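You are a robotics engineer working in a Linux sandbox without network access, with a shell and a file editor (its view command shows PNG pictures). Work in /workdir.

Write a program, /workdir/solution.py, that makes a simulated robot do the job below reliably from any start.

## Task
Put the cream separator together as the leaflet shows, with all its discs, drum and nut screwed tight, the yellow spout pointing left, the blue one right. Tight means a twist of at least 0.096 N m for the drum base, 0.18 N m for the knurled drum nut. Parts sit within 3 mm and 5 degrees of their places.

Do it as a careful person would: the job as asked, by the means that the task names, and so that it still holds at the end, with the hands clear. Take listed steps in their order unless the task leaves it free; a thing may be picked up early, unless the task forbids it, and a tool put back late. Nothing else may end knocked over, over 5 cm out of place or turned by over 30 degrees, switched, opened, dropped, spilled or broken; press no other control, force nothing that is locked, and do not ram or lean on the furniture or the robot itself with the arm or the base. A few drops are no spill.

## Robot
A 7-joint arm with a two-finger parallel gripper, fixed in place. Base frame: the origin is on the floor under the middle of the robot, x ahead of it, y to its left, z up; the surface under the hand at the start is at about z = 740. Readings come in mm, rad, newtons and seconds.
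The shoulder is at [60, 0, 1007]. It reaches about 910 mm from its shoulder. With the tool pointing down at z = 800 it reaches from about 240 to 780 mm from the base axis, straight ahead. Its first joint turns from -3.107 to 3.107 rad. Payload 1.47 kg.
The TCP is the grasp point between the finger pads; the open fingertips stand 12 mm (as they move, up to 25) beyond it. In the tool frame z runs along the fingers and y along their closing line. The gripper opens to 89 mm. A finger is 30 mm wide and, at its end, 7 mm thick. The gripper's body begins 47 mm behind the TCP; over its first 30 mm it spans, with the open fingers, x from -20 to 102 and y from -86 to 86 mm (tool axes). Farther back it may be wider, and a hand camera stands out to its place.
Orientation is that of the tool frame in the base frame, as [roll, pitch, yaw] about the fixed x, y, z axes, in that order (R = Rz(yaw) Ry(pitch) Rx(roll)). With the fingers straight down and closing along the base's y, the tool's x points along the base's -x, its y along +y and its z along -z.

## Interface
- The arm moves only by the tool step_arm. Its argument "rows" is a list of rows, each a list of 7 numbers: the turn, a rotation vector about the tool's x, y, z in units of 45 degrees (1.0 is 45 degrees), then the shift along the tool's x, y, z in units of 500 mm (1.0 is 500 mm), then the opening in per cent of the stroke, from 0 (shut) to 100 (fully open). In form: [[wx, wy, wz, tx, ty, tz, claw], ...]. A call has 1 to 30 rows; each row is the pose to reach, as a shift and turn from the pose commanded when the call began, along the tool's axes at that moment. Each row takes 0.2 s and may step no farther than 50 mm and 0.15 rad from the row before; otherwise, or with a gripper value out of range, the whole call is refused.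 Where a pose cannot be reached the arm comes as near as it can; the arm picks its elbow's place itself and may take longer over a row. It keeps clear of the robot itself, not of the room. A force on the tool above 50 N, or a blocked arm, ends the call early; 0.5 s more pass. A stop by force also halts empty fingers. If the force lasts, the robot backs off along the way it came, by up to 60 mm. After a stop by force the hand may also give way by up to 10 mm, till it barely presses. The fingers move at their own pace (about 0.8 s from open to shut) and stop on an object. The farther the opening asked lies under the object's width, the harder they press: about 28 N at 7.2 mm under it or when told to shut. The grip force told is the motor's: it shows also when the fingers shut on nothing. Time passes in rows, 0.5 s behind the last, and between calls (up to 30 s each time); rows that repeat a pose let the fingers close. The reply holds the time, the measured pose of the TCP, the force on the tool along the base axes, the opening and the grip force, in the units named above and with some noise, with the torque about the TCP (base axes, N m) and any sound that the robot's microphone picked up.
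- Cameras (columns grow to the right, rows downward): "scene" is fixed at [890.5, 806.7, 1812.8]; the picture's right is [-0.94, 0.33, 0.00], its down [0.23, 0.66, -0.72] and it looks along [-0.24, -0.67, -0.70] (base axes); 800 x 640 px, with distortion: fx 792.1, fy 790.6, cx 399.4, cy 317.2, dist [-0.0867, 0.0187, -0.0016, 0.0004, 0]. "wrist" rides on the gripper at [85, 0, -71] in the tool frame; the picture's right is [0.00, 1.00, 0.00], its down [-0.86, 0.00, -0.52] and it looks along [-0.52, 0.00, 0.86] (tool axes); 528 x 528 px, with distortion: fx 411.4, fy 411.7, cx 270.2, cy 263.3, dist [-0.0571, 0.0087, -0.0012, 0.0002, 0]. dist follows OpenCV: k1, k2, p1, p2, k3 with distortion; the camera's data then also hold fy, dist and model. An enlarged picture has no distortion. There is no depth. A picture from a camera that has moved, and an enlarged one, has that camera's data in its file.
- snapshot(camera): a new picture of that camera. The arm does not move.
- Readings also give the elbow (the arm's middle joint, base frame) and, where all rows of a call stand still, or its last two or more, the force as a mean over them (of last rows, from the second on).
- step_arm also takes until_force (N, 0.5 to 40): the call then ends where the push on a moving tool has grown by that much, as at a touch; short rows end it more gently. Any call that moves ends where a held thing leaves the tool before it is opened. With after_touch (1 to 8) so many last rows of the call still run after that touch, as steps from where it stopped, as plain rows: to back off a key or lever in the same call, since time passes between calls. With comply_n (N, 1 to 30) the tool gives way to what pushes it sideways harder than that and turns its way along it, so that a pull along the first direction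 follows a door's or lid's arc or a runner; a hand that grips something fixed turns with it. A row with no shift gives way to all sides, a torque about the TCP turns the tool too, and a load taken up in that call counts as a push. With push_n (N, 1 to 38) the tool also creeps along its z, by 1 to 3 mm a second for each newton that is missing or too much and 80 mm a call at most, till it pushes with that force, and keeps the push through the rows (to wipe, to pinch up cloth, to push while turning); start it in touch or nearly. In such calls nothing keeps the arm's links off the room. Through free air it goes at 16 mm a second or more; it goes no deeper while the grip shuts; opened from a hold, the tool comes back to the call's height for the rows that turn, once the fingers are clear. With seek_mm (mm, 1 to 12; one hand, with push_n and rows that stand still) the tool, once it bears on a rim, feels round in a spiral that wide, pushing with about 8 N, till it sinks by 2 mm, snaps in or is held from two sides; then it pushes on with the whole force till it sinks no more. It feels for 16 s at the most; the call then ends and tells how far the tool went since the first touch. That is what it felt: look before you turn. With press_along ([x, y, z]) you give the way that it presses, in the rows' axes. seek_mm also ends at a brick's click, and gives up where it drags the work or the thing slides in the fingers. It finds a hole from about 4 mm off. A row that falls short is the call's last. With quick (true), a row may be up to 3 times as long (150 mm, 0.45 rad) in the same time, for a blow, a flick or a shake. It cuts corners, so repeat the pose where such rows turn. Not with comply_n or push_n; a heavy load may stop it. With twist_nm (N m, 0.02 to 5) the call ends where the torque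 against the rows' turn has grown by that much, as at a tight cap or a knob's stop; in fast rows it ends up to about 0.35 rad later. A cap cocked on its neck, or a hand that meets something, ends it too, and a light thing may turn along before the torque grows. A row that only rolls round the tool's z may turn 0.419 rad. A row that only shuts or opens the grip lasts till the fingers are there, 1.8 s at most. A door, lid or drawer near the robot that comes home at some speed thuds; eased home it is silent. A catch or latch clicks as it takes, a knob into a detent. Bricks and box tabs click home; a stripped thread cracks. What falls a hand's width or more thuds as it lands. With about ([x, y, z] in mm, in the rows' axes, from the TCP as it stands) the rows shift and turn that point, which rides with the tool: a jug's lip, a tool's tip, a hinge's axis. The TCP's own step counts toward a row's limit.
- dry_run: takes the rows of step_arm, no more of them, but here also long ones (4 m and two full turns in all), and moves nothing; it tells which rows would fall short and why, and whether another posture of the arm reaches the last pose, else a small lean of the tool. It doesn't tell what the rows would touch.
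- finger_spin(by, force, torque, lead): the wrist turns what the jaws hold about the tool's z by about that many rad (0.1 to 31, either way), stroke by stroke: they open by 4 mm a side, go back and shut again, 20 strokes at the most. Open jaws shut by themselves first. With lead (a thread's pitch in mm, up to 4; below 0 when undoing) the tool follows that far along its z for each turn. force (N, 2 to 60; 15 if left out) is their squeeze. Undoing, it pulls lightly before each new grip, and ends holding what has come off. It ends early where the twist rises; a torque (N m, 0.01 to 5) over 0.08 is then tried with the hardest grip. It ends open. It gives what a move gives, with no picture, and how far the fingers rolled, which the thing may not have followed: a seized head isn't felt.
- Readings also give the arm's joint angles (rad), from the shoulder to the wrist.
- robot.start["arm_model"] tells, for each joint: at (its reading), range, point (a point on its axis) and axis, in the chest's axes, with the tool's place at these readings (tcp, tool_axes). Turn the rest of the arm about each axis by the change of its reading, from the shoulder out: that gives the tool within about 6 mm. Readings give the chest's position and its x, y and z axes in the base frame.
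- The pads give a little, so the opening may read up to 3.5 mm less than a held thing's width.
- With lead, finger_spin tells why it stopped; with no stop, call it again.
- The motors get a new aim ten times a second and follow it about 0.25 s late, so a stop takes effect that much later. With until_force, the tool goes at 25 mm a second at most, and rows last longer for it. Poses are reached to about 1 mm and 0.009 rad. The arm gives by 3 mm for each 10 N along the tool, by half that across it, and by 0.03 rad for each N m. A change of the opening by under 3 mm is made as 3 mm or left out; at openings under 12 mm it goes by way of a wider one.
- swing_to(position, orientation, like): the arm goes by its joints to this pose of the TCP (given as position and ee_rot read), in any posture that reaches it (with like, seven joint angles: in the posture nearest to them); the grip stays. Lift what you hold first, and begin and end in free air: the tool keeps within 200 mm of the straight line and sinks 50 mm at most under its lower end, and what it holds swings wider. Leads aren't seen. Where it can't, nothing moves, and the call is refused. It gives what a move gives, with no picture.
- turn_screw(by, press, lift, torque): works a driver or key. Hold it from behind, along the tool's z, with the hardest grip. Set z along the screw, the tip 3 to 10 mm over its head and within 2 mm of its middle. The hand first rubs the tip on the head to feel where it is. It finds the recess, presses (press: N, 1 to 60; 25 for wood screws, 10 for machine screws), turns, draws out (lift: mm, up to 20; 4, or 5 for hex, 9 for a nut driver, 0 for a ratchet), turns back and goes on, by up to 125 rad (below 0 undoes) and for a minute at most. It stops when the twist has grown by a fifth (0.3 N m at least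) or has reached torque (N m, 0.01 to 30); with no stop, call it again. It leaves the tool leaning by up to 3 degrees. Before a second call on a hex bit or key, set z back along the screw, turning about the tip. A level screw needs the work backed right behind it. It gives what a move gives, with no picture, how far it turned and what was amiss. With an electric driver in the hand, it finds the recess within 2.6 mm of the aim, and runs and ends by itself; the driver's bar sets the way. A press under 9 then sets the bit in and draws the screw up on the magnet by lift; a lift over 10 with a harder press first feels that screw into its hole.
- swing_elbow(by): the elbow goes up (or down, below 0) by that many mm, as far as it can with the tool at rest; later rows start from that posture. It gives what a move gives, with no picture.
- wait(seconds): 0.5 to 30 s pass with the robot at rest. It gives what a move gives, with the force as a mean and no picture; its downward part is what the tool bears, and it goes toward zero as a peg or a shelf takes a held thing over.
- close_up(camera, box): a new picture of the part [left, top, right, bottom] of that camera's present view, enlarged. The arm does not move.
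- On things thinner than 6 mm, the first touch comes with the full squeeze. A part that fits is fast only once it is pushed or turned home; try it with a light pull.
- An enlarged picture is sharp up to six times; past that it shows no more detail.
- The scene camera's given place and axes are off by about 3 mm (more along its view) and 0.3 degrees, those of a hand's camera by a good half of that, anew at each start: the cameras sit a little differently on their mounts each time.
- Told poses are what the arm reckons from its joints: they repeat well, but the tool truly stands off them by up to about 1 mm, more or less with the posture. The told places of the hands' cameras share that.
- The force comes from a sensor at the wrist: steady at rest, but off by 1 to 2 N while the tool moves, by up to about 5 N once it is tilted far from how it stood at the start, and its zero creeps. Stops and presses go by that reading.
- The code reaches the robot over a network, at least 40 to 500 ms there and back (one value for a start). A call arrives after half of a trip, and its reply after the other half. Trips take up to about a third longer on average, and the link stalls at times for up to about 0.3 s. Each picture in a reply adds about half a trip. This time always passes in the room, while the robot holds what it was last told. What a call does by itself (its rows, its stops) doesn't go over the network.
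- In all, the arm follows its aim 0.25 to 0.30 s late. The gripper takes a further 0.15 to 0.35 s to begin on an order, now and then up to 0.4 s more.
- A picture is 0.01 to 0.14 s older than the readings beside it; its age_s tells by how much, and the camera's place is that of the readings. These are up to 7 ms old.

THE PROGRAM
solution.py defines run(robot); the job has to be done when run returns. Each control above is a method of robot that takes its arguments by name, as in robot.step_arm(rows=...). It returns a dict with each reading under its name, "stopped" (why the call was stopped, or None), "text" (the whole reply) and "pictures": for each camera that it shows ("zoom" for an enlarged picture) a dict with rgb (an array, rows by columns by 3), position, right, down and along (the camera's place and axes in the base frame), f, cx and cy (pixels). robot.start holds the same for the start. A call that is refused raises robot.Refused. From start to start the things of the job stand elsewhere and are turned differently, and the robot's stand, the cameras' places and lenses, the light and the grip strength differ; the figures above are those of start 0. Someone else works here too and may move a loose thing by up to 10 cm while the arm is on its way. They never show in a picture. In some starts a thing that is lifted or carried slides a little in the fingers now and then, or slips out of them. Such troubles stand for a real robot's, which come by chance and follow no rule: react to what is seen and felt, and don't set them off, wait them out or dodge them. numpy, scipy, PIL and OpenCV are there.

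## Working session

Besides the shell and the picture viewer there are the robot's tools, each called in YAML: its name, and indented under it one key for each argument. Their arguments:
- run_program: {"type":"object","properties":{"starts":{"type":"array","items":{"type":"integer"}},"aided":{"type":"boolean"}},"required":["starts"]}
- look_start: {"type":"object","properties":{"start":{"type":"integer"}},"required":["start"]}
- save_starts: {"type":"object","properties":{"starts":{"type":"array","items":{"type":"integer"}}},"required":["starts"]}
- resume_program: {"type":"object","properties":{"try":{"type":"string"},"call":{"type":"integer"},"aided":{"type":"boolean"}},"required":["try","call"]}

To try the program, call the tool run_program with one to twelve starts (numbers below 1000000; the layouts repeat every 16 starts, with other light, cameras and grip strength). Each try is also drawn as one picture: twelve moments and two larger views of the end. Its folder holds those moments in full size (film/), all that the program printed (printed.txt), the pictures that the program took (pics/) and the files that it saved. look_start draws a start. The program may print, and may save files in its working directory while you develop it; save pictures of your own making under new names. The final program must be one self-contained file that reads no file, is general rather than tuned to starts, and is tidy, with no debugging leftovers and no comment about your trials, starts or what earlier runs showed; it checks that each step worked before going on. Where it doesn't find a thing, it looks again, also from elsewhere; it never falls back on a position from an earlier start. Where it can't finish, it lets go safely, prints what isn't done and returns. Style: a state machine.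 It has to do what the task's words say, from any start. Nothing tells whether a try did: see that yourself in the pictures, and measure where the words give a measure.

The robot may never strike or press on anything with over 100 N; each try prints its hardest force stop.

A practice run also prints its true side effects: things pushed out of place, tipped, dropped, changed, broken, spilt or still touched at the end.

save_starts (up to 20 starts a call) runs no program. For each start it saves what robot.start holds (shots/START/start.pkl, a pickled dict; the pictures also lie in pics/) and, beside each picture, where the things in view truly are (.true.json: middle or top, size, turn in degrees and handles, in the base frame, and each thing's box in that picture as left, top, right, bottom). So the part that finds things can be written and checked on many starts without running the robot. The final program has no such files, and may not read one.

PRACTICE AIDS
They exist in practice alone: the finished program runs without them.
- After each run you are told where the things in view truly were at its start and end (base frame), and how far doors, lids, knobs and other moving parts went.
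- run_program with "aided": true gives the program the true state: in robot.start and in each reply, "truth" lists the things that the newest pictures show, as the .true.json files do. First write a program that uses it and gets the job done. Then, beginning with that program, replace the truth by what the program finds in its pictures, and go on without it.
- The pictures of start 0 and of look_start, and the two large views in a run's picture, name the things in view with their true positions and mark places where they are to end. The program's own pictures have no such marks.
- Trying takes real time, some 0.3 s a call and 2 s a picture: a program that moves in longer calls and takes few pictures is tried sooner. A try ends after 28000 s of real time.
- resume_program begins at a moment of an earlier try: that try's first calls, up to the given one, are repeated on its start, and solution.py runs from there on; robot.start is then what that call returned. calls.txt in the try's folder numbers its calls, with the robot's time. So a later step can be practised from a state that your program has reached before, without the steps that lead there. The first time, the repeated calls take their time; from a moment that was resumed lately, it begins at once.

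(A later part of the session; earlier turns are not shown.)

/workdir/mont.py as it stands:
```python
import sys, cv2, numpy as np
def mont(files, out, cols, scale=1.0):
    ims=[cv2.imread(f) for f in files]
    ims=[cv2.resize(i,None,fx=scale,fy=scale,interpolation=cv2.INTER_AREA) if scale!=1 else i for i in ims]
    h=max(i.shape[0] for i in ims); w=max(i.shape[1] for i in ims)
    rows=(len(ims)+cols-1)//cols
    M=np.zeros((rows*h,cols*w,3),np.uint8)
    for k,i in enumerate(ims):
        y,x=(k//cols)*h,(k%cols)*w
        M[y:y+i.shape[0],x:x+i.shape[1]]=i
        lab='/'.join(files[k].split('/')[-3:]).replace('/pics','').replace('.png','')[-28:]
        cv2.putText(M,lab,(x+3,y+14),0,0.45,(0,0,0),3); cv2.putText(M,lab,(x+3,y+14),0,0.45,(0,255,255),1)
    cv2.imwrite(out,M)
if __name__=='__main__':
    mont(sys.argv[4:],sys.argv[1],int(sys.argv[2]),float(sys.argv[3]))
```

View /workdir/v/a.png

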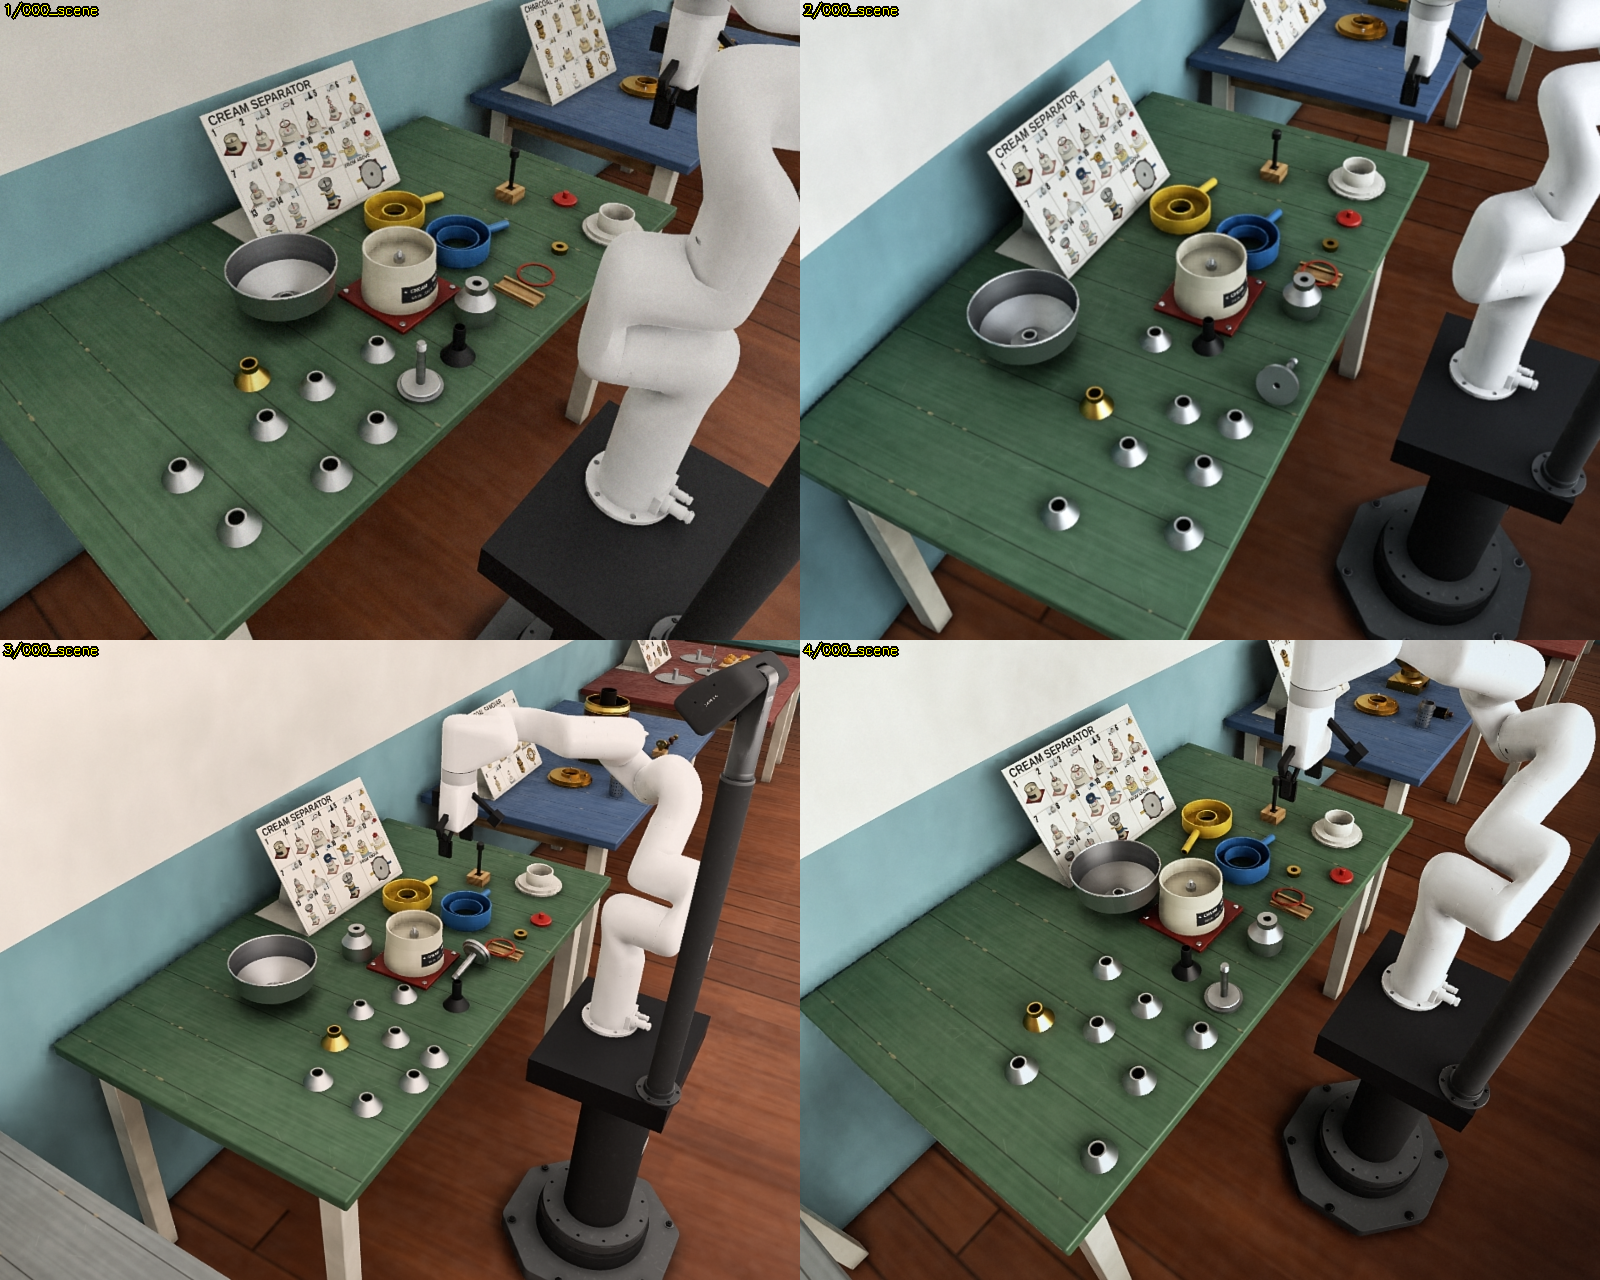

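View /workdir/v/b.png

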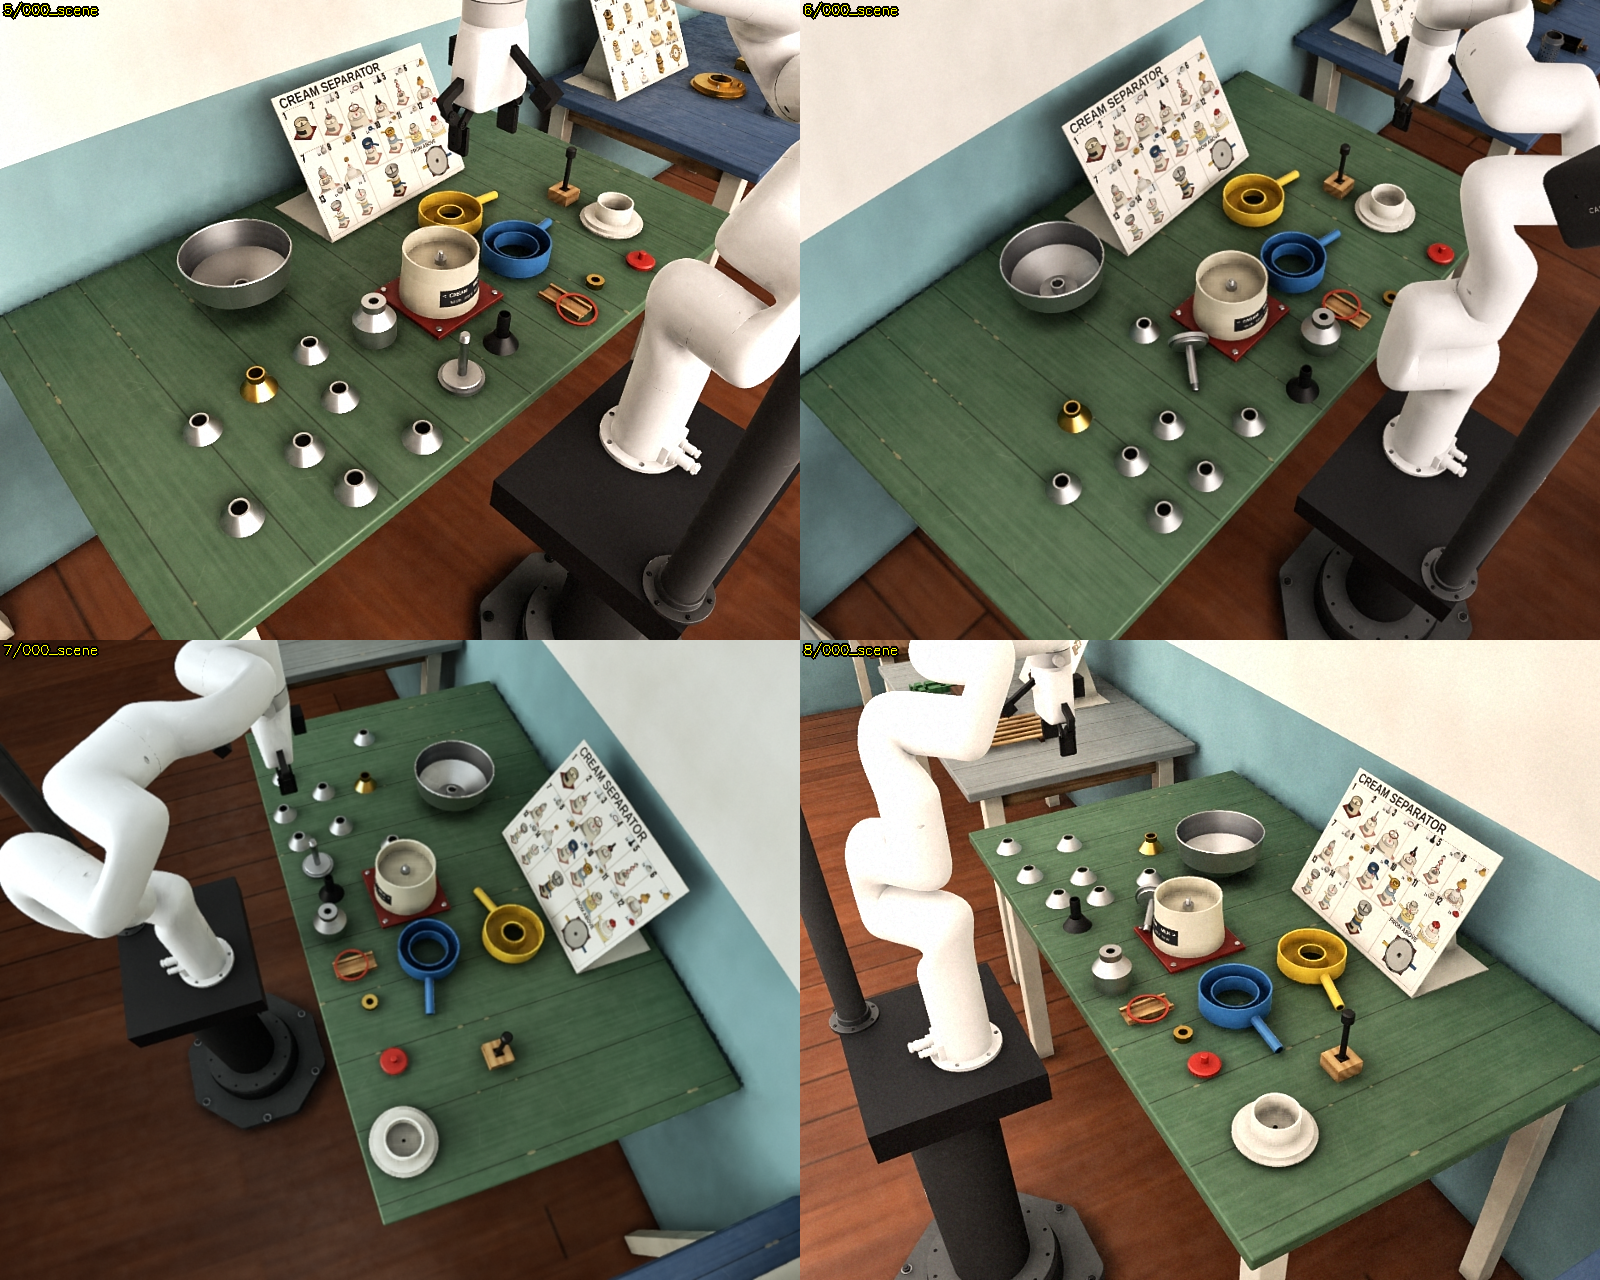

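View /workdir/v/c.png

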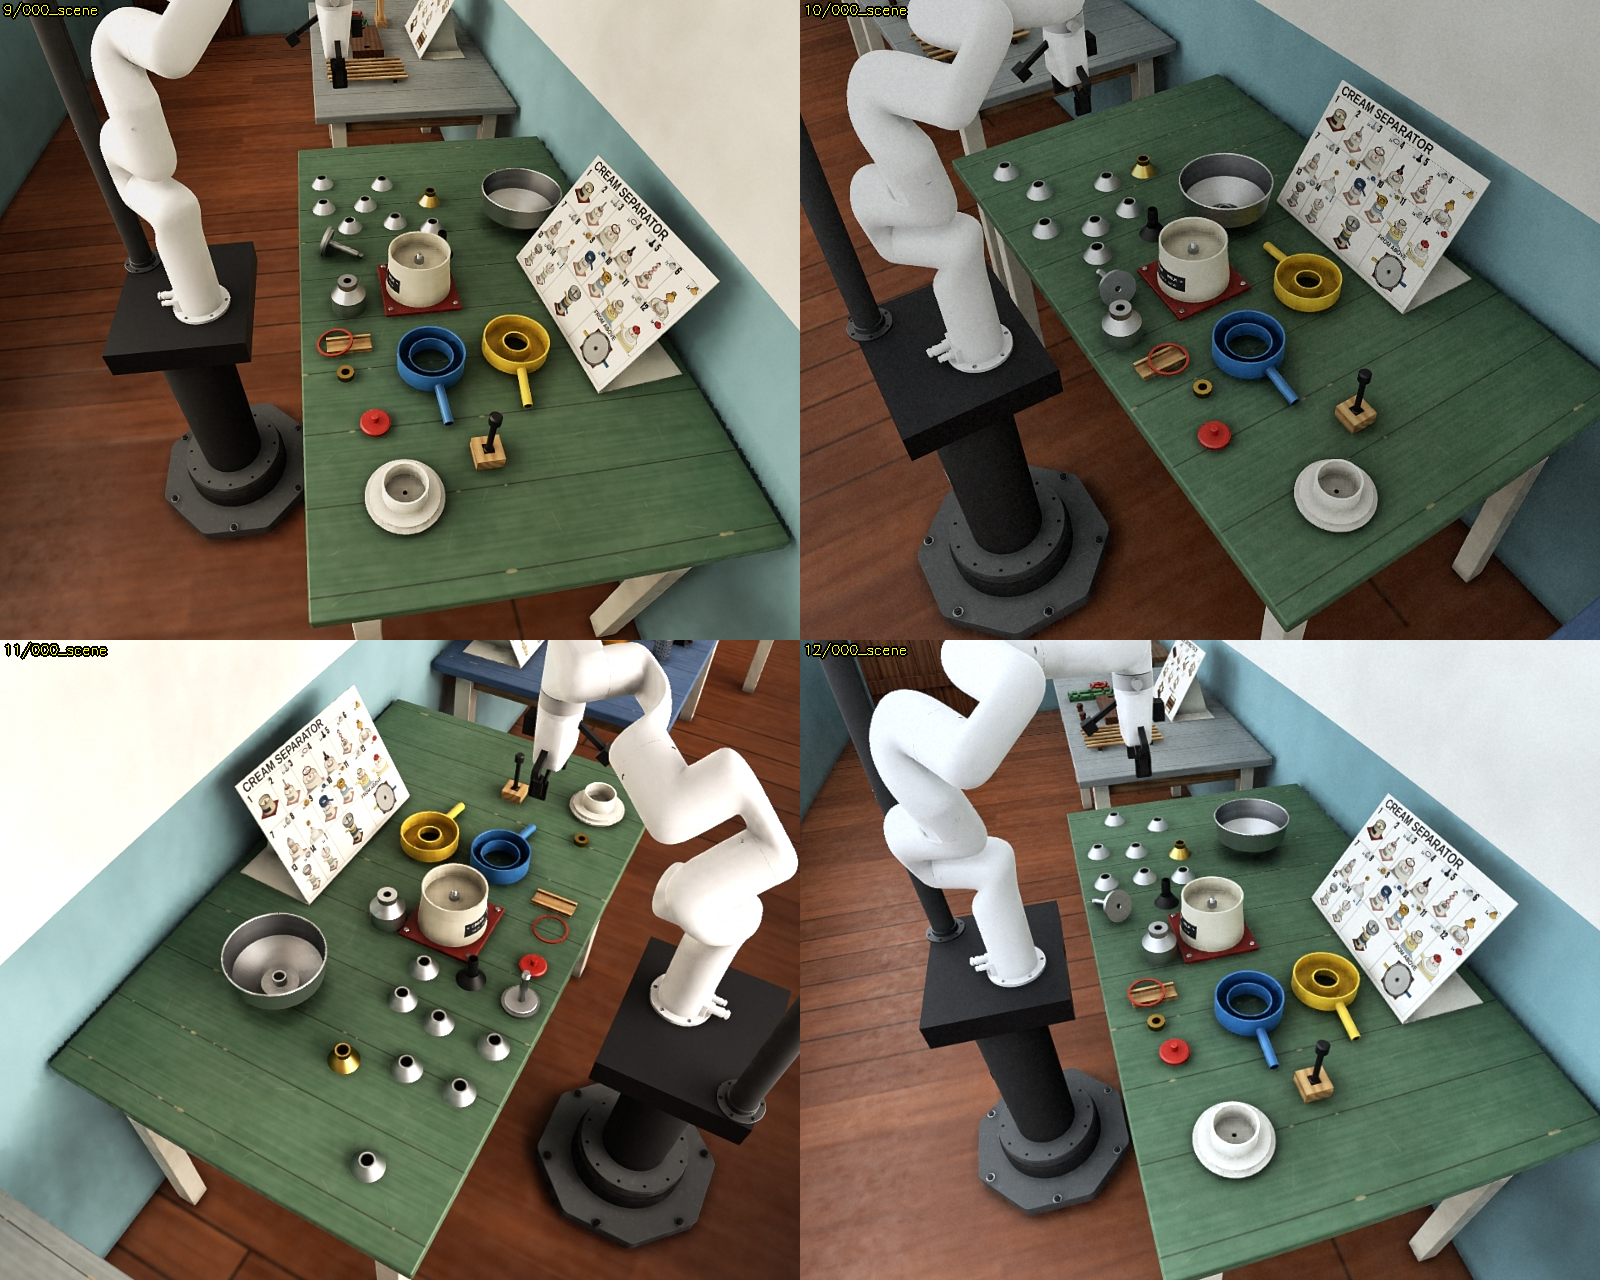

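View /workdir/v/d.png

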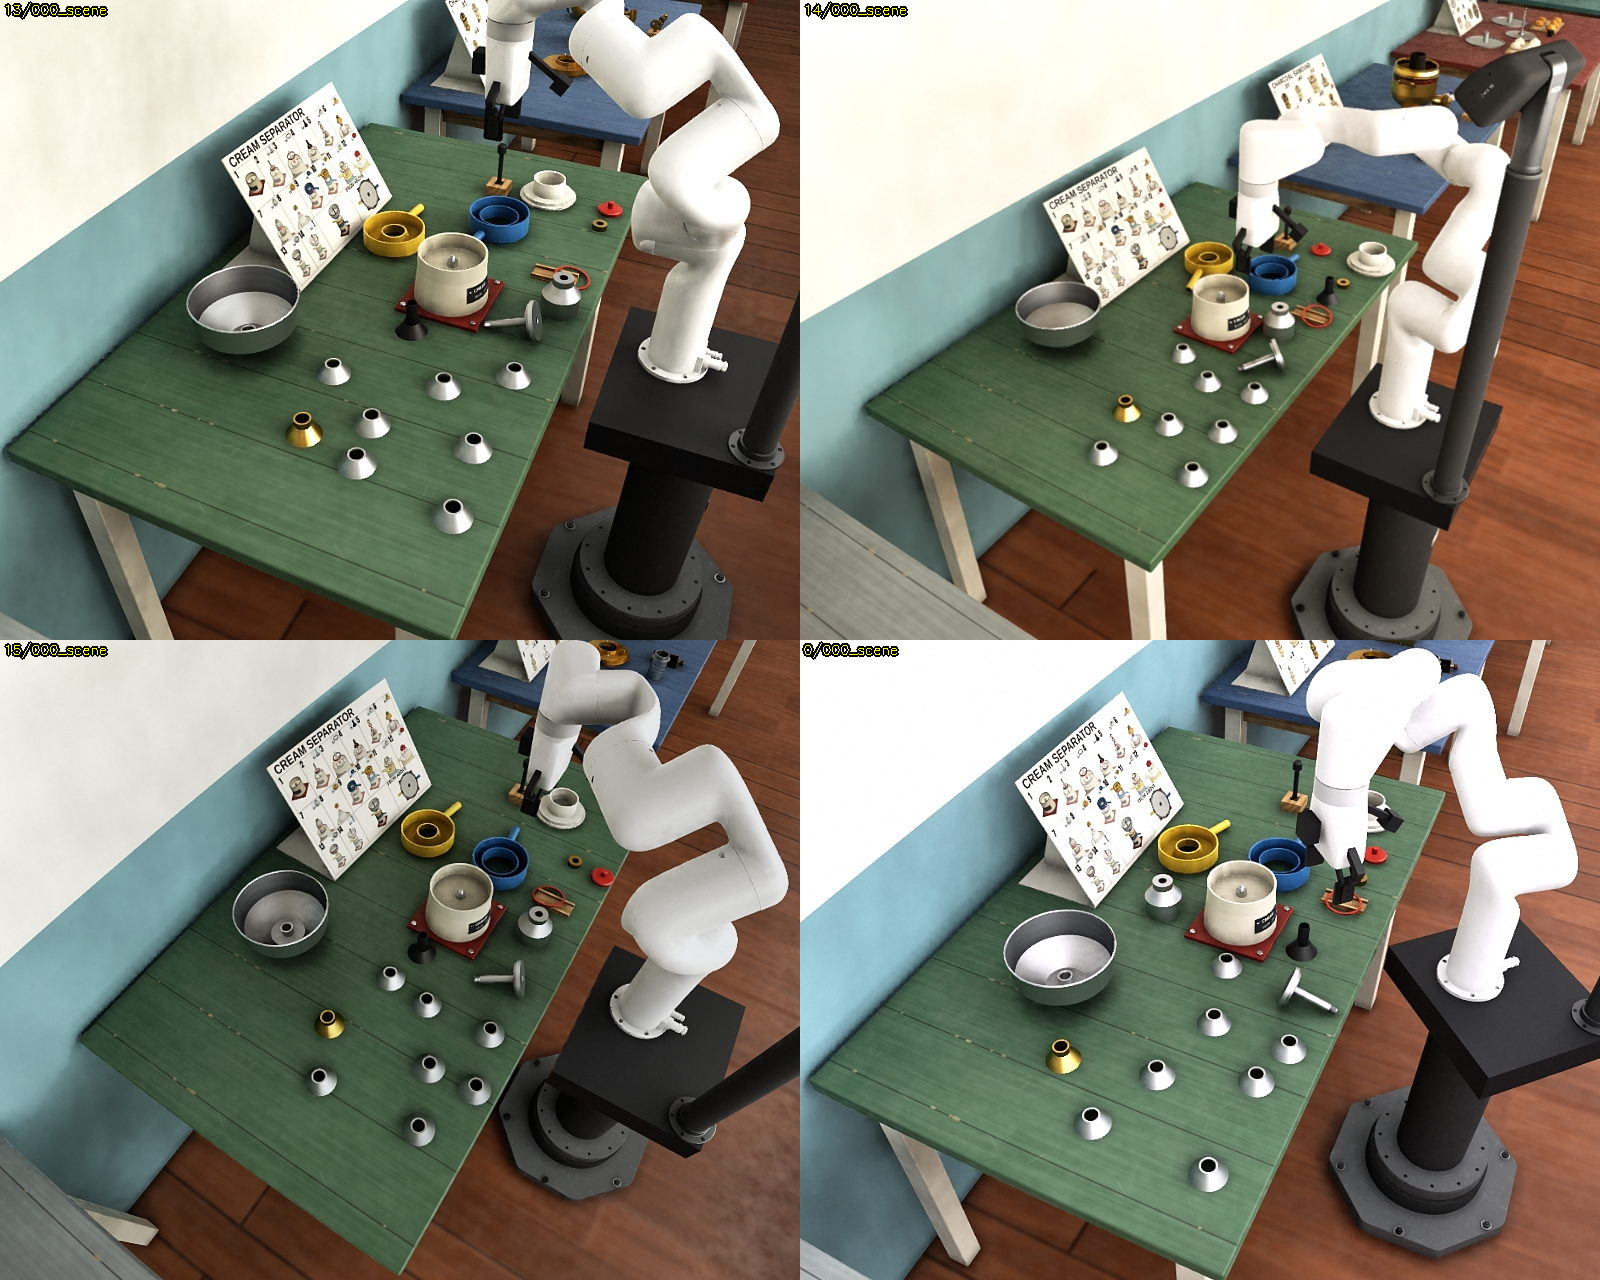

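```bash
cd /workdir && cat > t1.py <<'EOF'
import pickle, json, numpy as np
for s in range(16):
    d=pickle.load(open(f'shots/{s}/start.pkl','rb'))
    th={}
    T=json.load(open(f'shots/{s}/pics/000_scene.true.json'))['things']
    print(s, d['position'], d['joint angles'], 'cam', d['pictures']['scene']['position'], round(d['pictures']['scene']['f']), round(d['pictures']['wrist']['f']), d['pictures']['wrist']['rgb'].shape, d['chest position'])
    print('   ', '; '.join(f"{t['name'].replace('separator ','')} {int(t['centre'][0])},{int(t['centre'][1])}"+(f",z{int(t['centre'][2])} t{t['tilt']}" if t['tilt'] or 'ring' in t['name'] else '')+(f" y{t['yaw']}" if 'spout' in t['name'] else '') for t in T))
EOF
python3 t1.py
cat > solution.py <<'EOF'
import numpy as np
def run(robot):
    for box in ([270,40,470,245],[270,70,380,160],[360,40,470,130],[290,120,400,210],[360,100,470,190],[300,160,420,250],[380,130,470,210],[330,280,530,410],[500,180,680,340],[170,200,310,320]):
        r = robot.close_up(camera='scene', box=box)
EOF
```

```text
0 [391.7, -14.3, 1062.9] [1.422, -1.077, -0.838, 2.164, -0.733, 1.792, -2.403] cam [ 890.5  806.7 1812.8] 792 411 (528, 528, 3) [0.0, -0.0, 1006.8]
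    rubber ring 193,-267,z752 t0; disc cone 331,-177; disc 456,42; disc 536,87; disc 670,223; disc 485,-184; disc 687,18; disc 814,75; disc 557,-59; brass disc 829,-69; drum cover 547,-385; milk spout 246,-440 y-139.0; cream spout 407,-558 y-148.0; float chamber -7,-539; float 51,-396; bowl 785,-238
1 [266.4, -378.3, 1121.2] [-1.058, -0.143, -0.012, 1.756, -0.002, 1.532, 2.073] cam [ -47.   602.7 1513.5] 641 411 (528, 528, 3) [0.1, -0.0, 1007.0]
    rubber ring 434,-336,z742 t0; disc cone 411,-51; disc 404,158; disc 394,264; disc 425,409; disc 537,161; disc 533,268; disc 553,412; disc 521,33; brass disc 632,221; drum cover 453,-154; milk spout 596,-335 y-100.0; cream spout 775,-336 y-96.0; float chamber 393,-581; float 540,-625; bowl 728,60
2 [345.7, -326.8, 1088.3] [-0.84, -0.152, -0.012, 1.859, -0.002, 1.433, 2.292] cam [ 105.  1086.3 1831.4] 792 411 (528, 528, 3) [-0.0, -0.1, 1007.1]
    rubber ring 425,-114,z752 t0; disc cone 546,159; disc 422,308; disc 428,417; disc 405,533; disc 516,319; disc 556,439; disc 594,590; disc 640,193; brass disc 656,379; drum cover 426,-13; milk spout 588,-162 y-95.0; cream spout 769,-204 y-95.0; float chamber 460,-462; float 432,-321; bowl 844,309
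3 [465.3, 2.7, 1072.8] [1.44, -0.689, -1.028, 1.958, -0.576, 1.583, -2.616] cam [-257.8 1413.1 1860.3] 792 411 (528, 528, 3) [-0.0, 0.0, 1006.9]
    rubber ring 390,-117,z752 t0; disc cone 380,132; disc 333,317; disc 332,402; disc 376,507; disc 499,167; disc 435,306; disc 500,500; disc 553,267; brass disc 540,384; drum cover 688,80; milk spout 536,-246 y-87.0; cream spout 707,-234 y-92.0; float chamber 440,-473; float 357,-299; bowl 753,320
4 [372.0, -8.7, 1089.6] [1.3, -0.983, -0.744, 2.145, -0.614, 1.784, -2.461] cam [ -13.6  837.2 1610. ] 564 411 (528, 528, 3) [0.3, 0.0, 1007.0]
    rubber ring 398,-85,z748 t10; disc cone 460,228; disc 341,343; disc 375,485; disc 339,630; disc 468,349; disc 506,444; disc 560,593; disc 596,320; brass disc 617,495; drum cover 368,72; milk spout 547,-159 y-90.0; cream spout 717,-184 y102.0; float chamber 421,-389; float 332,-230; bowl 713,146
5 [389.9, 32.8, 1120.5] [1.323, -0.791, -0.735, 2.016, -0.506, 1.745, -2.482] cam [-129.9  661.4 1524.3] 650 411 (528, 528, 3) [0.1, -0.0, 1007.1]
    rubber ring 298,-161,z748 t9; disc cone 339,-1; disc 286,237; disc 286,365; disc 353,508; disc 429,278; disc 386,379; disc 520,472; disc 542,251; brass disc 533,361; drum cover 501,142; milk spout 483,-239 y-79.0; cream spout 650,-235 y-89.0; float chamber 419,-453; float 298,-374; bowl 746,253
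6 [365.1, -341.5, 1110.2] [-0.787, -0.058, -0.054, 1.695, -0.002, 1.504, 2.302] cam [ -97.8  763.9 1937.5] 778 411 (528, 528, 3) [-0.1, 0.0, 1007.1]
    rubber ring 341,-167,z752 t0; disc cone 283,39; disc 314,157; disc 303,288; disc 305,389; disc 418,257; disc 417,351; disc 467,464; disc 596,132; brass disc 553,357; drum cover 326,-71; milk spout 473,-223 y-95.0; cream spout 653,-319 y-94.0; float chamber 425,-459; float 265,-427; bowl 794,174
7 [339.9, 140.1, 1098.8] [1.098, -0.628, -0.431, 2.159, -0.248, 1.566, -2.398] cam [ 308.2 -637.1 1810.9] 531 411 (528, 528, 3) [0.1, 0.0, 1006.9]
    rubber ring 370,-116,z752 t0; disc cone 378,90; disc 343,268; disc 325,370; disc 349,502; disc 455,284; disc 442,414; disc 605,580; disc 563,182; brass disc 557,403; drum cover 353,-5; milk spout 529,-179 y-108.0; cream spout 729,-121 y101.0; float chamber 361,-508; float 393,-351; bowl 762,289
8 [402.1, 339.4, 1109.0] [0.712, 0.023, 0.07, 1.606, -0.002, 1.511, -2.356] cam [  -63.8 -1061.2  1695.1] 792 411 (528, 528, 3) [0.1, 0.0, 1006.9]
    rubber ring 376,-73,z752 t0; disc cone 369,250; disc 370,356; disc 346,486; disc 344,634; disc 452,323; disc 451,419; disc 478,577; disc 581,337; brass disc 648,467; drum cover 357,38; milk spout 524,-173 y-89.0; cream spout 709,-137 y-104.0; float chamber 423,-422; float 400,-242; bowl 742,299
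9 [411.7, 313.0, 1112.6] [0.724, -0.014, 0.003, 1.639, 0.0, 1.515, -2.412] cam [ 371.6 -922.3 1595.2] 548 411 (528, 528, 3) [0.0, -0.0, 1007.0]
    rubber ring 349,-159,z748 t9; disc cone 624,106; disc 411,243; disc 347,335; disc 348,458; disc 530,246; disc 460,334; disc 516,430; disc 622,210; brass disc 637,333; drum cover 387,-48; milk spout 537,-282 y-87.0; cream spout 709,-265 y-96.0; float chamber 444,-513; float 411,-364; bowl 845,210
10 [402.5, 228.4, 1048.5] [0.862, -0.236, -0.243, 2.047, -0.058, 1.325, -2.501] cam [ -126.4 -1051.1  1847.8] 792 411 (528, 528, 3) [0.1, 0.0, 1007.0]
    rubber ring 341,-223,z752 t0; disc cone 505,113; disc 371,115; disc 312,249; disc 357,381; disc 408,198; disc 505,326; disc 321,493; disc 501,213; brass disc 601,324; drum cover 303,-117; milk spout 477,-322 y-90.0; cream spout 676,-167 y88.0; float chamber 420,-610; float 321,-407; bowl 665,74
11 [425.8, -53.0, 1113.5] [-1.595, -0.819, 0.887, 1.925, 0.616, 1.768, 2.381] cam [ 139.1 1006.9 1965. ] 758 411 (528, 528, 3) [0.3, 0.1, 1007.1]
    rubber ring 357,-45,z742 t0; disc cone 449,153; disc 343,275; disc 358,392; disc 432,593; disc 544,175; disc 459,278; disc 465,395; disc 546,264; brass disc 575,436; drum cover 674,94; milk spout 526,-206 y-99.0; cream spout 699,-192 y-95.0; float chamber 402,-458; float 351,67; bowl 776,349
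12 [389.2, 161.5, 1091.3] [1.274, -0.489, -0.62, 2.046, -0.278, 1.506, -2.41] cam [ 219.8 -900.2 1541. ] 533 411 (528, 528, 3) [-0.1, -0.1, 1007.1]
    rubber ring 315,-162,z752 t0; disc cone 426,135; disc 294,253; disc 294,404; disc 366,575; disc 394,250; disc 397,380; disc 486,506; disc 492,227; brass disc 512,339; drum cover 369,-46; milk spout 498,-297 y-91.0; cream spout 669,-281 y-91.0; float chamber 385,-512; float 335,-318; bowl 705,311
13 [427.9, -33.6, 1120.9] [-1.569, -0.827, 0.885, 1.899, 0.625, 1.796, 2.423] cam [  72.6 1179.5 1691.9] 792 411 (528, 528, 3) [-0.0, -0.0, 1007.1]
    rubber ring 292,-167,z747 t9; disc cone 528,115; disc 312,161; disc 319,349; disc 300,487; disc 415,237; disc 490,366; disc 474,454; disc 606,281; brass disc 582,431; drum cover 291,-63; milk spout 504,-255 y75.0; cream spout 685,-188 y-90.0; float chamber 431,-477; float 280,-473; bowl 791,266
14 [382.9, 82.7, 1064.0] [1.18, -0.682, -0.66, 2.208, -0.4, 1.511, -2.478] cam [-272.4 1314.7 1879.6] 792 411 (528, 528, 3) [-0.0, -0.0, 1007.1]
    rubber ring 358,-213,z751 t13; disc cone 375,-315; disc 349,122; disc 346,265; disc 332,401; disc 563,87; disc 452,307; disc 518,450; disc 459,143; brass disc 554,320; drum cover 414,-114; milk spout 537,-345 y-90.0; cream spout 717,-249 y100.0; float chamber 346,-536; float 495,-526; bowl 845,190
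15 [419.2, -144.0, 1039.9] [-1.756, -0.766, 0.997, 2.103, 0.621, 1.529, 2.194] cam [ 210.6  682.4 1732.8] 541 411 (528, 528, 3) [-0.0, -0.0, 1007.2]
    rubber ring 344,-172,z751 t13; disc cone 519,112; disc 305,208; disc 275,325; disc 327,447; disc 446,217; disc 371,333; disc 533,466; disc 542,203; brass disc 588,361; drum cover 334,-59; milk spout 488,-228 y-82.0; cream spout 679,-229 y-94.0; float chamber 434,-461; float 257,-301; bowl 797,229
```

run_program:
  starts: [5]
  aided: true

```text
start 5: the program ran to its end; ended at 2 s after 10 calls; force stops 0; side effects: none; picture: runs/003_start5/film.png
truly, at the start (base frame, mm): rubber ring middle [298.0, -161.0, 748.0], turned -104.0 degrees; disc cone middle [339.0, -1.0, 773.0], turned 112.0 degrees; separator disc middle [286.0, 237.0, 752.0], turned -96.0 degrees; separator disc middle [286.0, 365.0, 752.0], turned 80.0 degrees; separator disc middle [353.0, 508.0, 752.0], turned 173.0 degrees; separator disc middle [429.0, 278.0, 752.0], turned -115.0 degrees; separator disc middle [386.0, 379.0, 752.0], turned -131.0 degrees; separator disc middle [520.0, 472.0, 752.0], turned -125.0 degrees; separator disc middle [542.0, 251.0, 752.0], turned 123.0 degrees; brass disc middle [533.0, 361.0, 758.0], turned -104.0 degrees; drum cover middle [501.0, 142.0, 778.0], turned -92.0 degrees; milk spout middle [483.0, -239.0, 764.0], turned -79.0 degrees; cream spout middle [650.0, -235.0, 760.0], turned -89.0 degrees; float chamber middle [419.0, -453.0, 767.0], turned -179.0 degrees; float middle [298.0, -374.0, 754.0], turned 174.0 degrees; separator bowl middle [746.0, 253.0, 791.0], turned 65.0 degrees
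truly, at the end (base frame, mm): rubber ring middle [298.0, -161.0, 748.0], turned -104.0 degrees; disc cone middle [339.0, -1.0, 773.0], turned 112.0 degrees; separator disc middle [286.0, 237.0, 752.0], turned -96.0 degrees; separator disc middle [286.0, 365.0, 752.0], turned 80.0 degrees; separator disc middle [353.0, 508.0, 752.0], turned 173.0 degrees; separator disc middle [429.0, 278.0, 752.0], turned -115.0 degrees; separator disc middle [386.0, 379.0, 752.0], turned -131.0 degrees; separator disc middle [520.0, 472.0, 752.0], turned -125.0 degrees; separator disc middle [542.0, 251.0, 752.0], turned 123.0 degrees; brass disc middle [533.0, 361.0, 758.0], turned -104.0 degrees; drum cover middle [501.0, 142.0, 778.0], turned -92.0 degrees; milk spout middle [483.0, -239.0, 764.0], turned -79.0 degrees; cream spout middle [650.0, -235.0, 760.0], turned -89.0 degrees; float chamber middle [419.0, -453.0, 767.0], turned -179.0 degrees; float middle [298.0, -374.0, 754.0], turned 174.0 degrees; separator bowl middle [746.0, 253.0, 791.0], turned 65.0 degrees
```

```bash
cd /workdir && python3 mont.py v/a.png 2 1 runs/003_start5/pics/00{2,3,4,5}_zoom.png;  python3 mont.py v/b.png 2 1 runs/003_start5/pics/00{6,7,8,9}_zoom.png
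```

```text
(no output)
```

View /workdir/v/a.png

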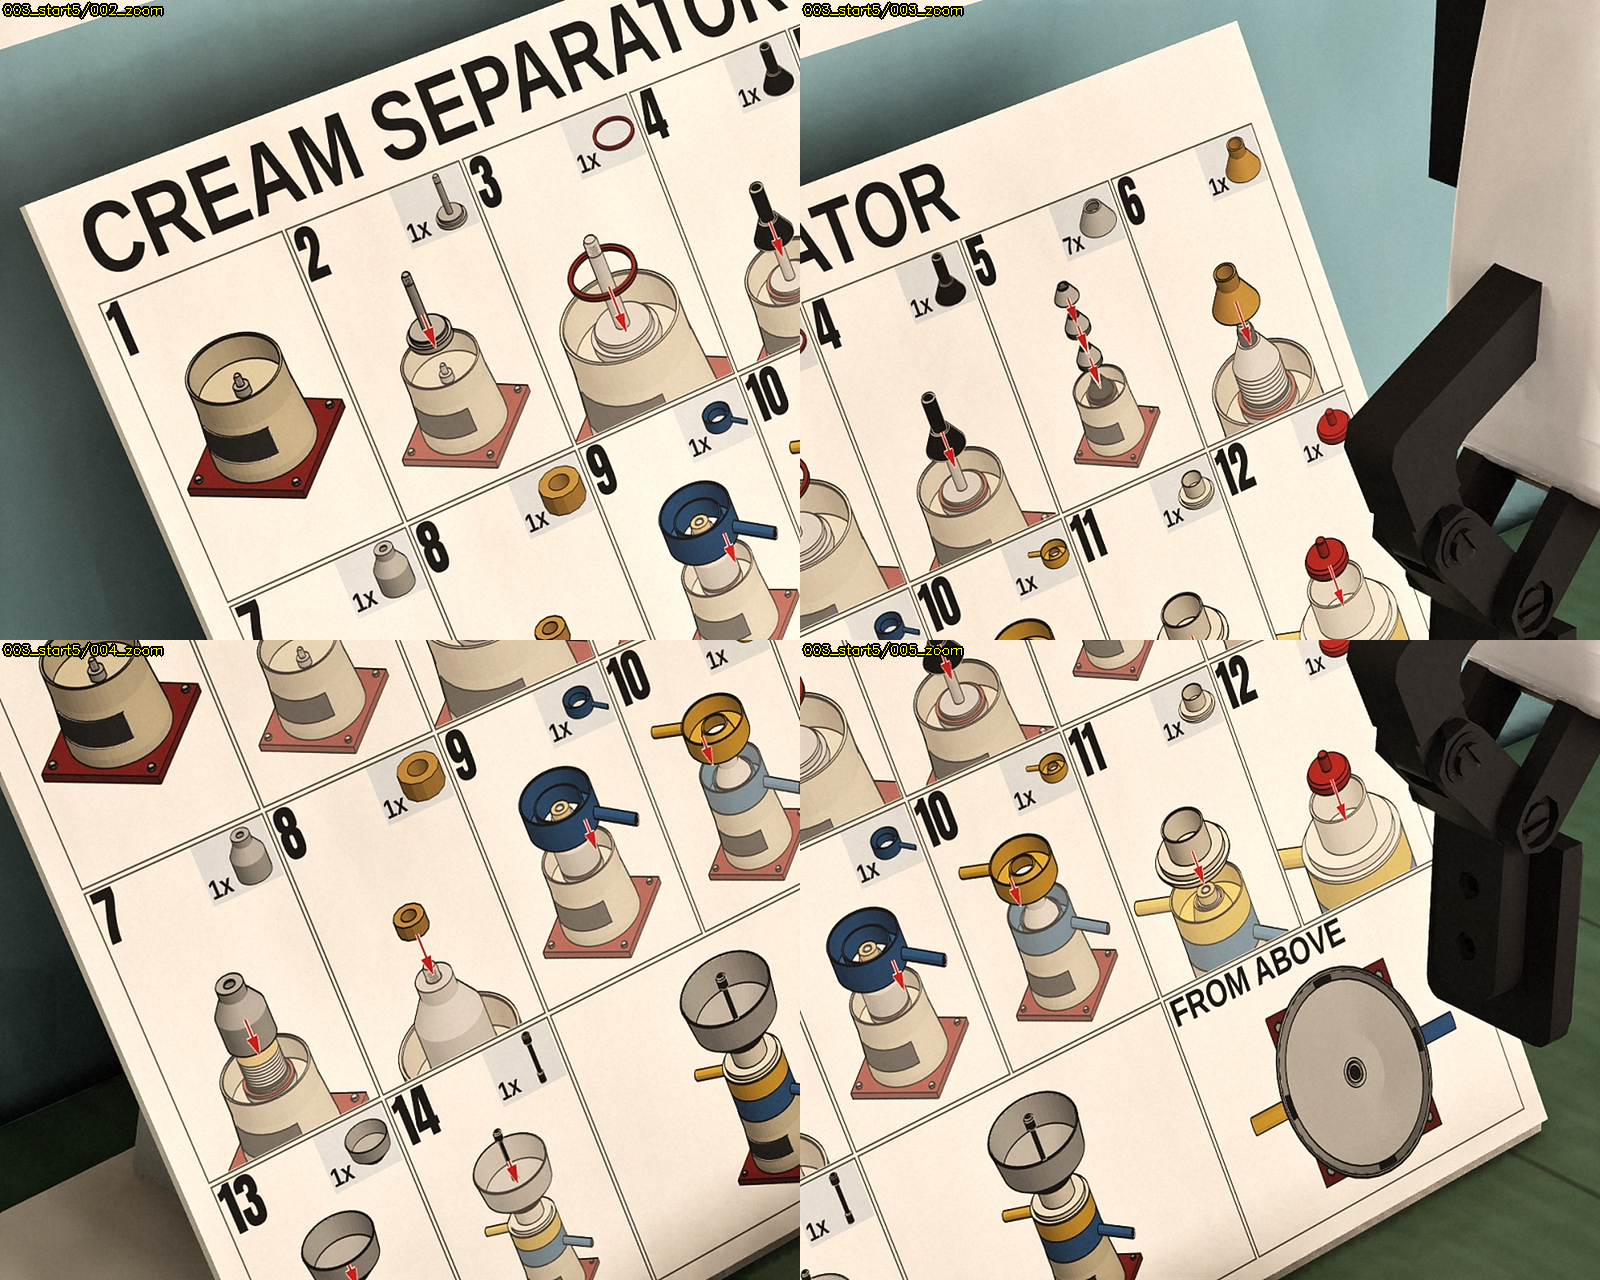

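View /workdir/v/b.png

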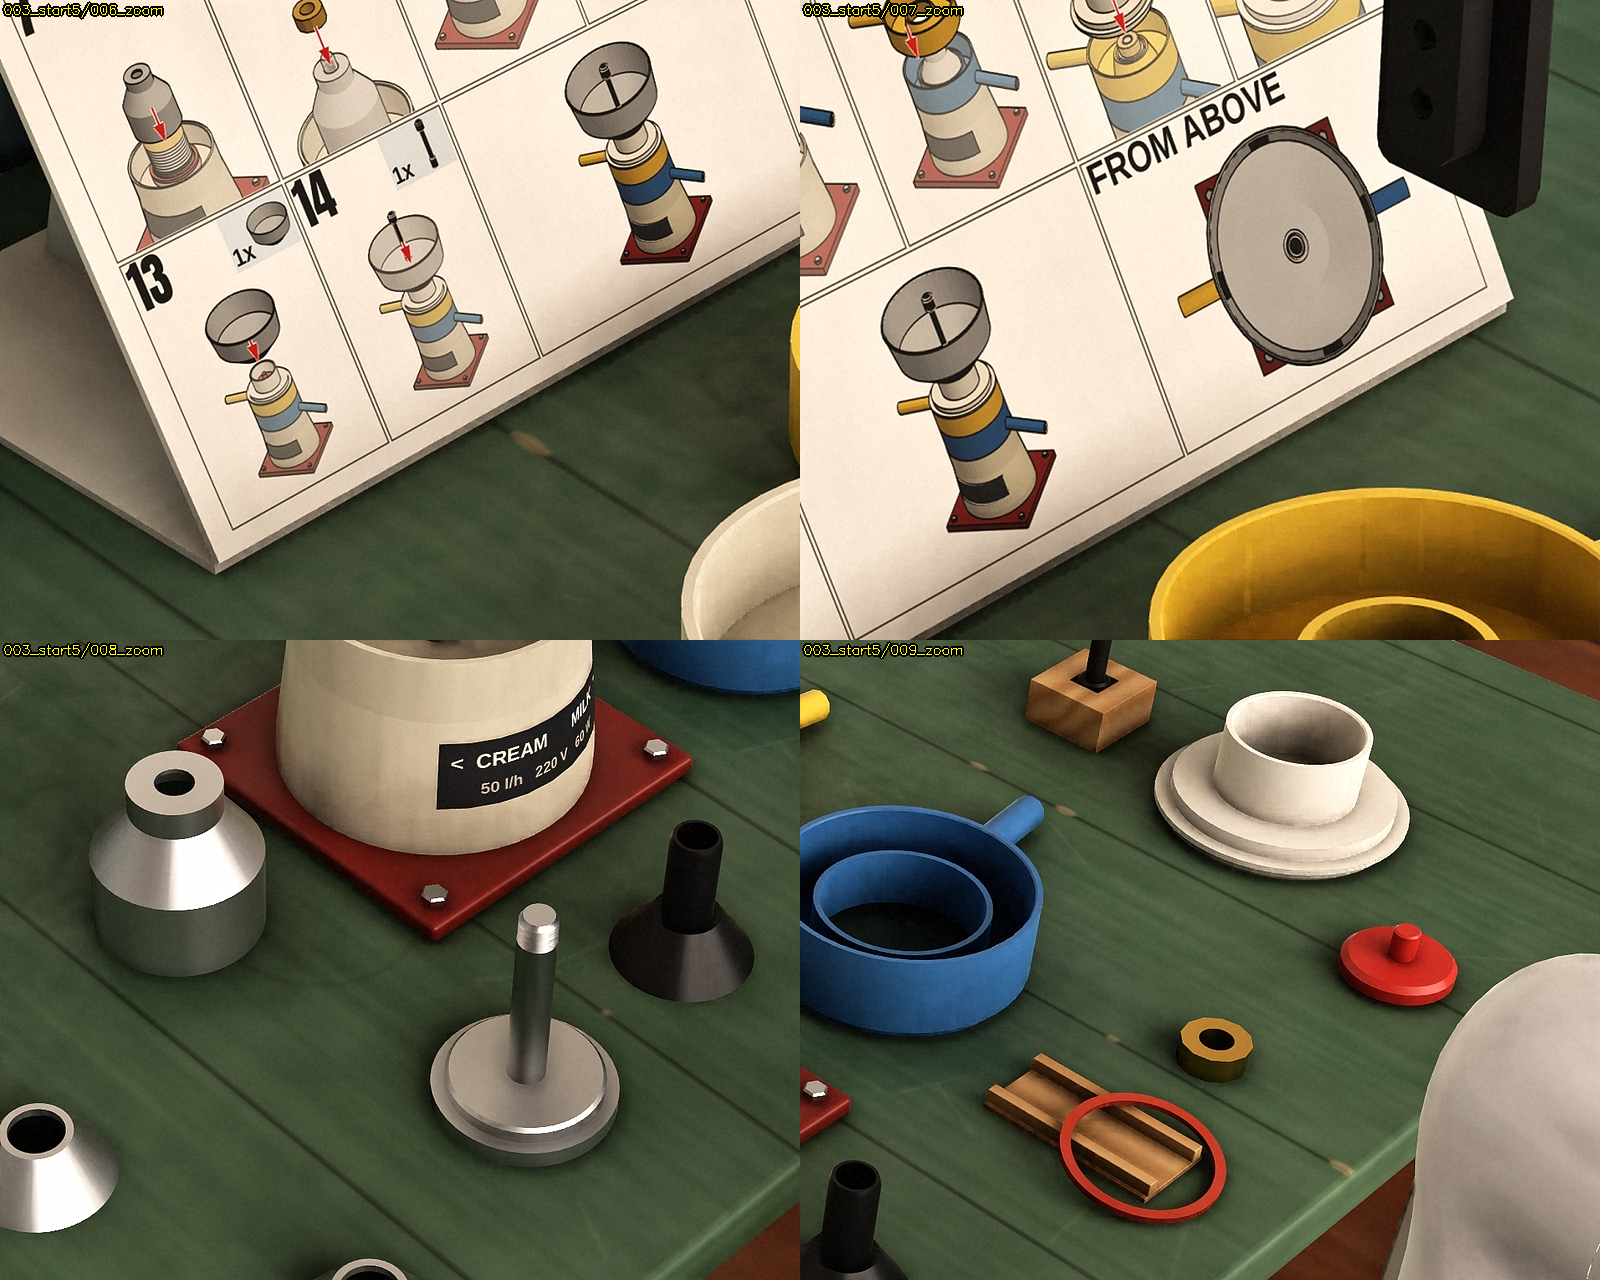

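```bash
cd /workdir && cat > t2.py <<'EOF'
import pickle, json, numpy as np
from scipy.spatial.transform import Rotation as Ro
np.set_printoptions(precision=3,suppress=True,linewidth=150)
for s in (0,1,8):
    d=pickle.load(open(f'shots/{s}/start.pkl','rb'))
    m=d['arm_model']
    R=np.eye(3);t=np.zeros(3)
    for i in range(7):
        a=R@np.array(m['axis'][i]);p=R@np.array(m['point'][i])+t
        print(i,a,p)
        a0=np.array(m['axis'][i]);a0/=np.linalg.norm(a0);p0=np.array(m['point'][i])
        Ri=Ro.from_rotvec(-a0*m['at'][i]).as_matrix()
        t=t+R@(p0-Ri@p0);R=R@Ri
    print('tcp',R@np.array(m['tcp'])+t); print(R@np.array(m['tool_axes']).T)
    Rt=Ro.from_euler('xyz',d['ee_rot']).as_matrix()
    w=d['pictures']['wrist']
    print(Rt.T@(w['position']-np.array(d['position'])),Rt.T@w['right'],Rt.T@w['down'],Rt.T@w['along'],w['f'],w['cx'],w['cy'],w['dist'])
EOF
python3 t2.py; pip list 2>/dev/null | head -40
```

```text
0 [0. 0. 1.] [60.  0.  0.]
1 [0. 1. 0.] [60.  0.  0.]
2 [-0.  0.  1.] [ 60.002  -0.013 293.021]
3 [ 0.  1. -0.] [112.466   0.025 292.982]
4 [0. 0. 1.] [ 34.981   0.045 635.493]
5 [ 0.  1. -0.] [ 34.981   0.045 635.493]
6 [0. 0. 1.] [-41.002  -0.004 732.486]
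tcp [-41.002  -0.069 882.287]
[[-1. -0.  0.]
 [ 0. -1.  0.]
 [ 0.  0.  1.]]
[ 84.999   0.686 -69.698] [ 0.     1.    -0.001] [-0.856 -0.    -0.517] [-0.517  0.001  0.856] 411.4 270.2 263.3 [-0.057  0.009 -0.001  0.     0.   ]
0 [0. 0. 1.] [60.  0.  0.]
1 [-0.  1.  0.] [60.  0.  0.]
2 [ 0. -0.  1.] [ 59.999  -0.008 293.025]
3 [0. 1. 0.] [112.54    0.029 292.995]
4 [0. 0. 1.] [ 35.048   0.018 635.524]
5 [ 0.  1. -0.] [ 35.048   0.018 635.524]
6 [0. 0. 1.] [-40.915   0.038 732.504]
tcp [-40.95    0.021 882.304]
[[-1.  0.  0.]
 [-0. -1.  0.]
 [ 0.  0.  1.]]
[ 85.639  -0.325 -69.829] [ 0.001  1.    -0.001] [-0.856  0.001 -0.518] [-0.518  0.001  0.856] 411.4 270.2 263.3 [-0.057  0.009 -0.001  0.     0.   ]
0 [0. 0. 1.] [60.  0.  0.]
1 [-0.  1.  0.] [60.  0.  0.]
2 [0. 0. 1.] [ 60.025   0.005 292.981]
3 [ 0.  1. -0.] [112.506  -0.    293.005]
4 [0. 0. 1.] [ 35.055   0.05  635.531]
5 [ 0.  1. -0.] [ 35.055   0.05  635.531]
6 [0. 0. 1.] [-40.937   0.046 732.549]
tcp [-40.939   0.074 882.349]
[[-1. -0.  0.]
 [ 0. -1.  0.]
 [ 0.  0.  1.]]
[ 84.201   0.026 -70.4  ] [-0.     1.     0.001] [-0.856  0.    -0.517] [-0.517 -0.001  0.856] 411.4 270.2 263.3 [-0.057  0.009 -0.001  0.     0.   ]
```

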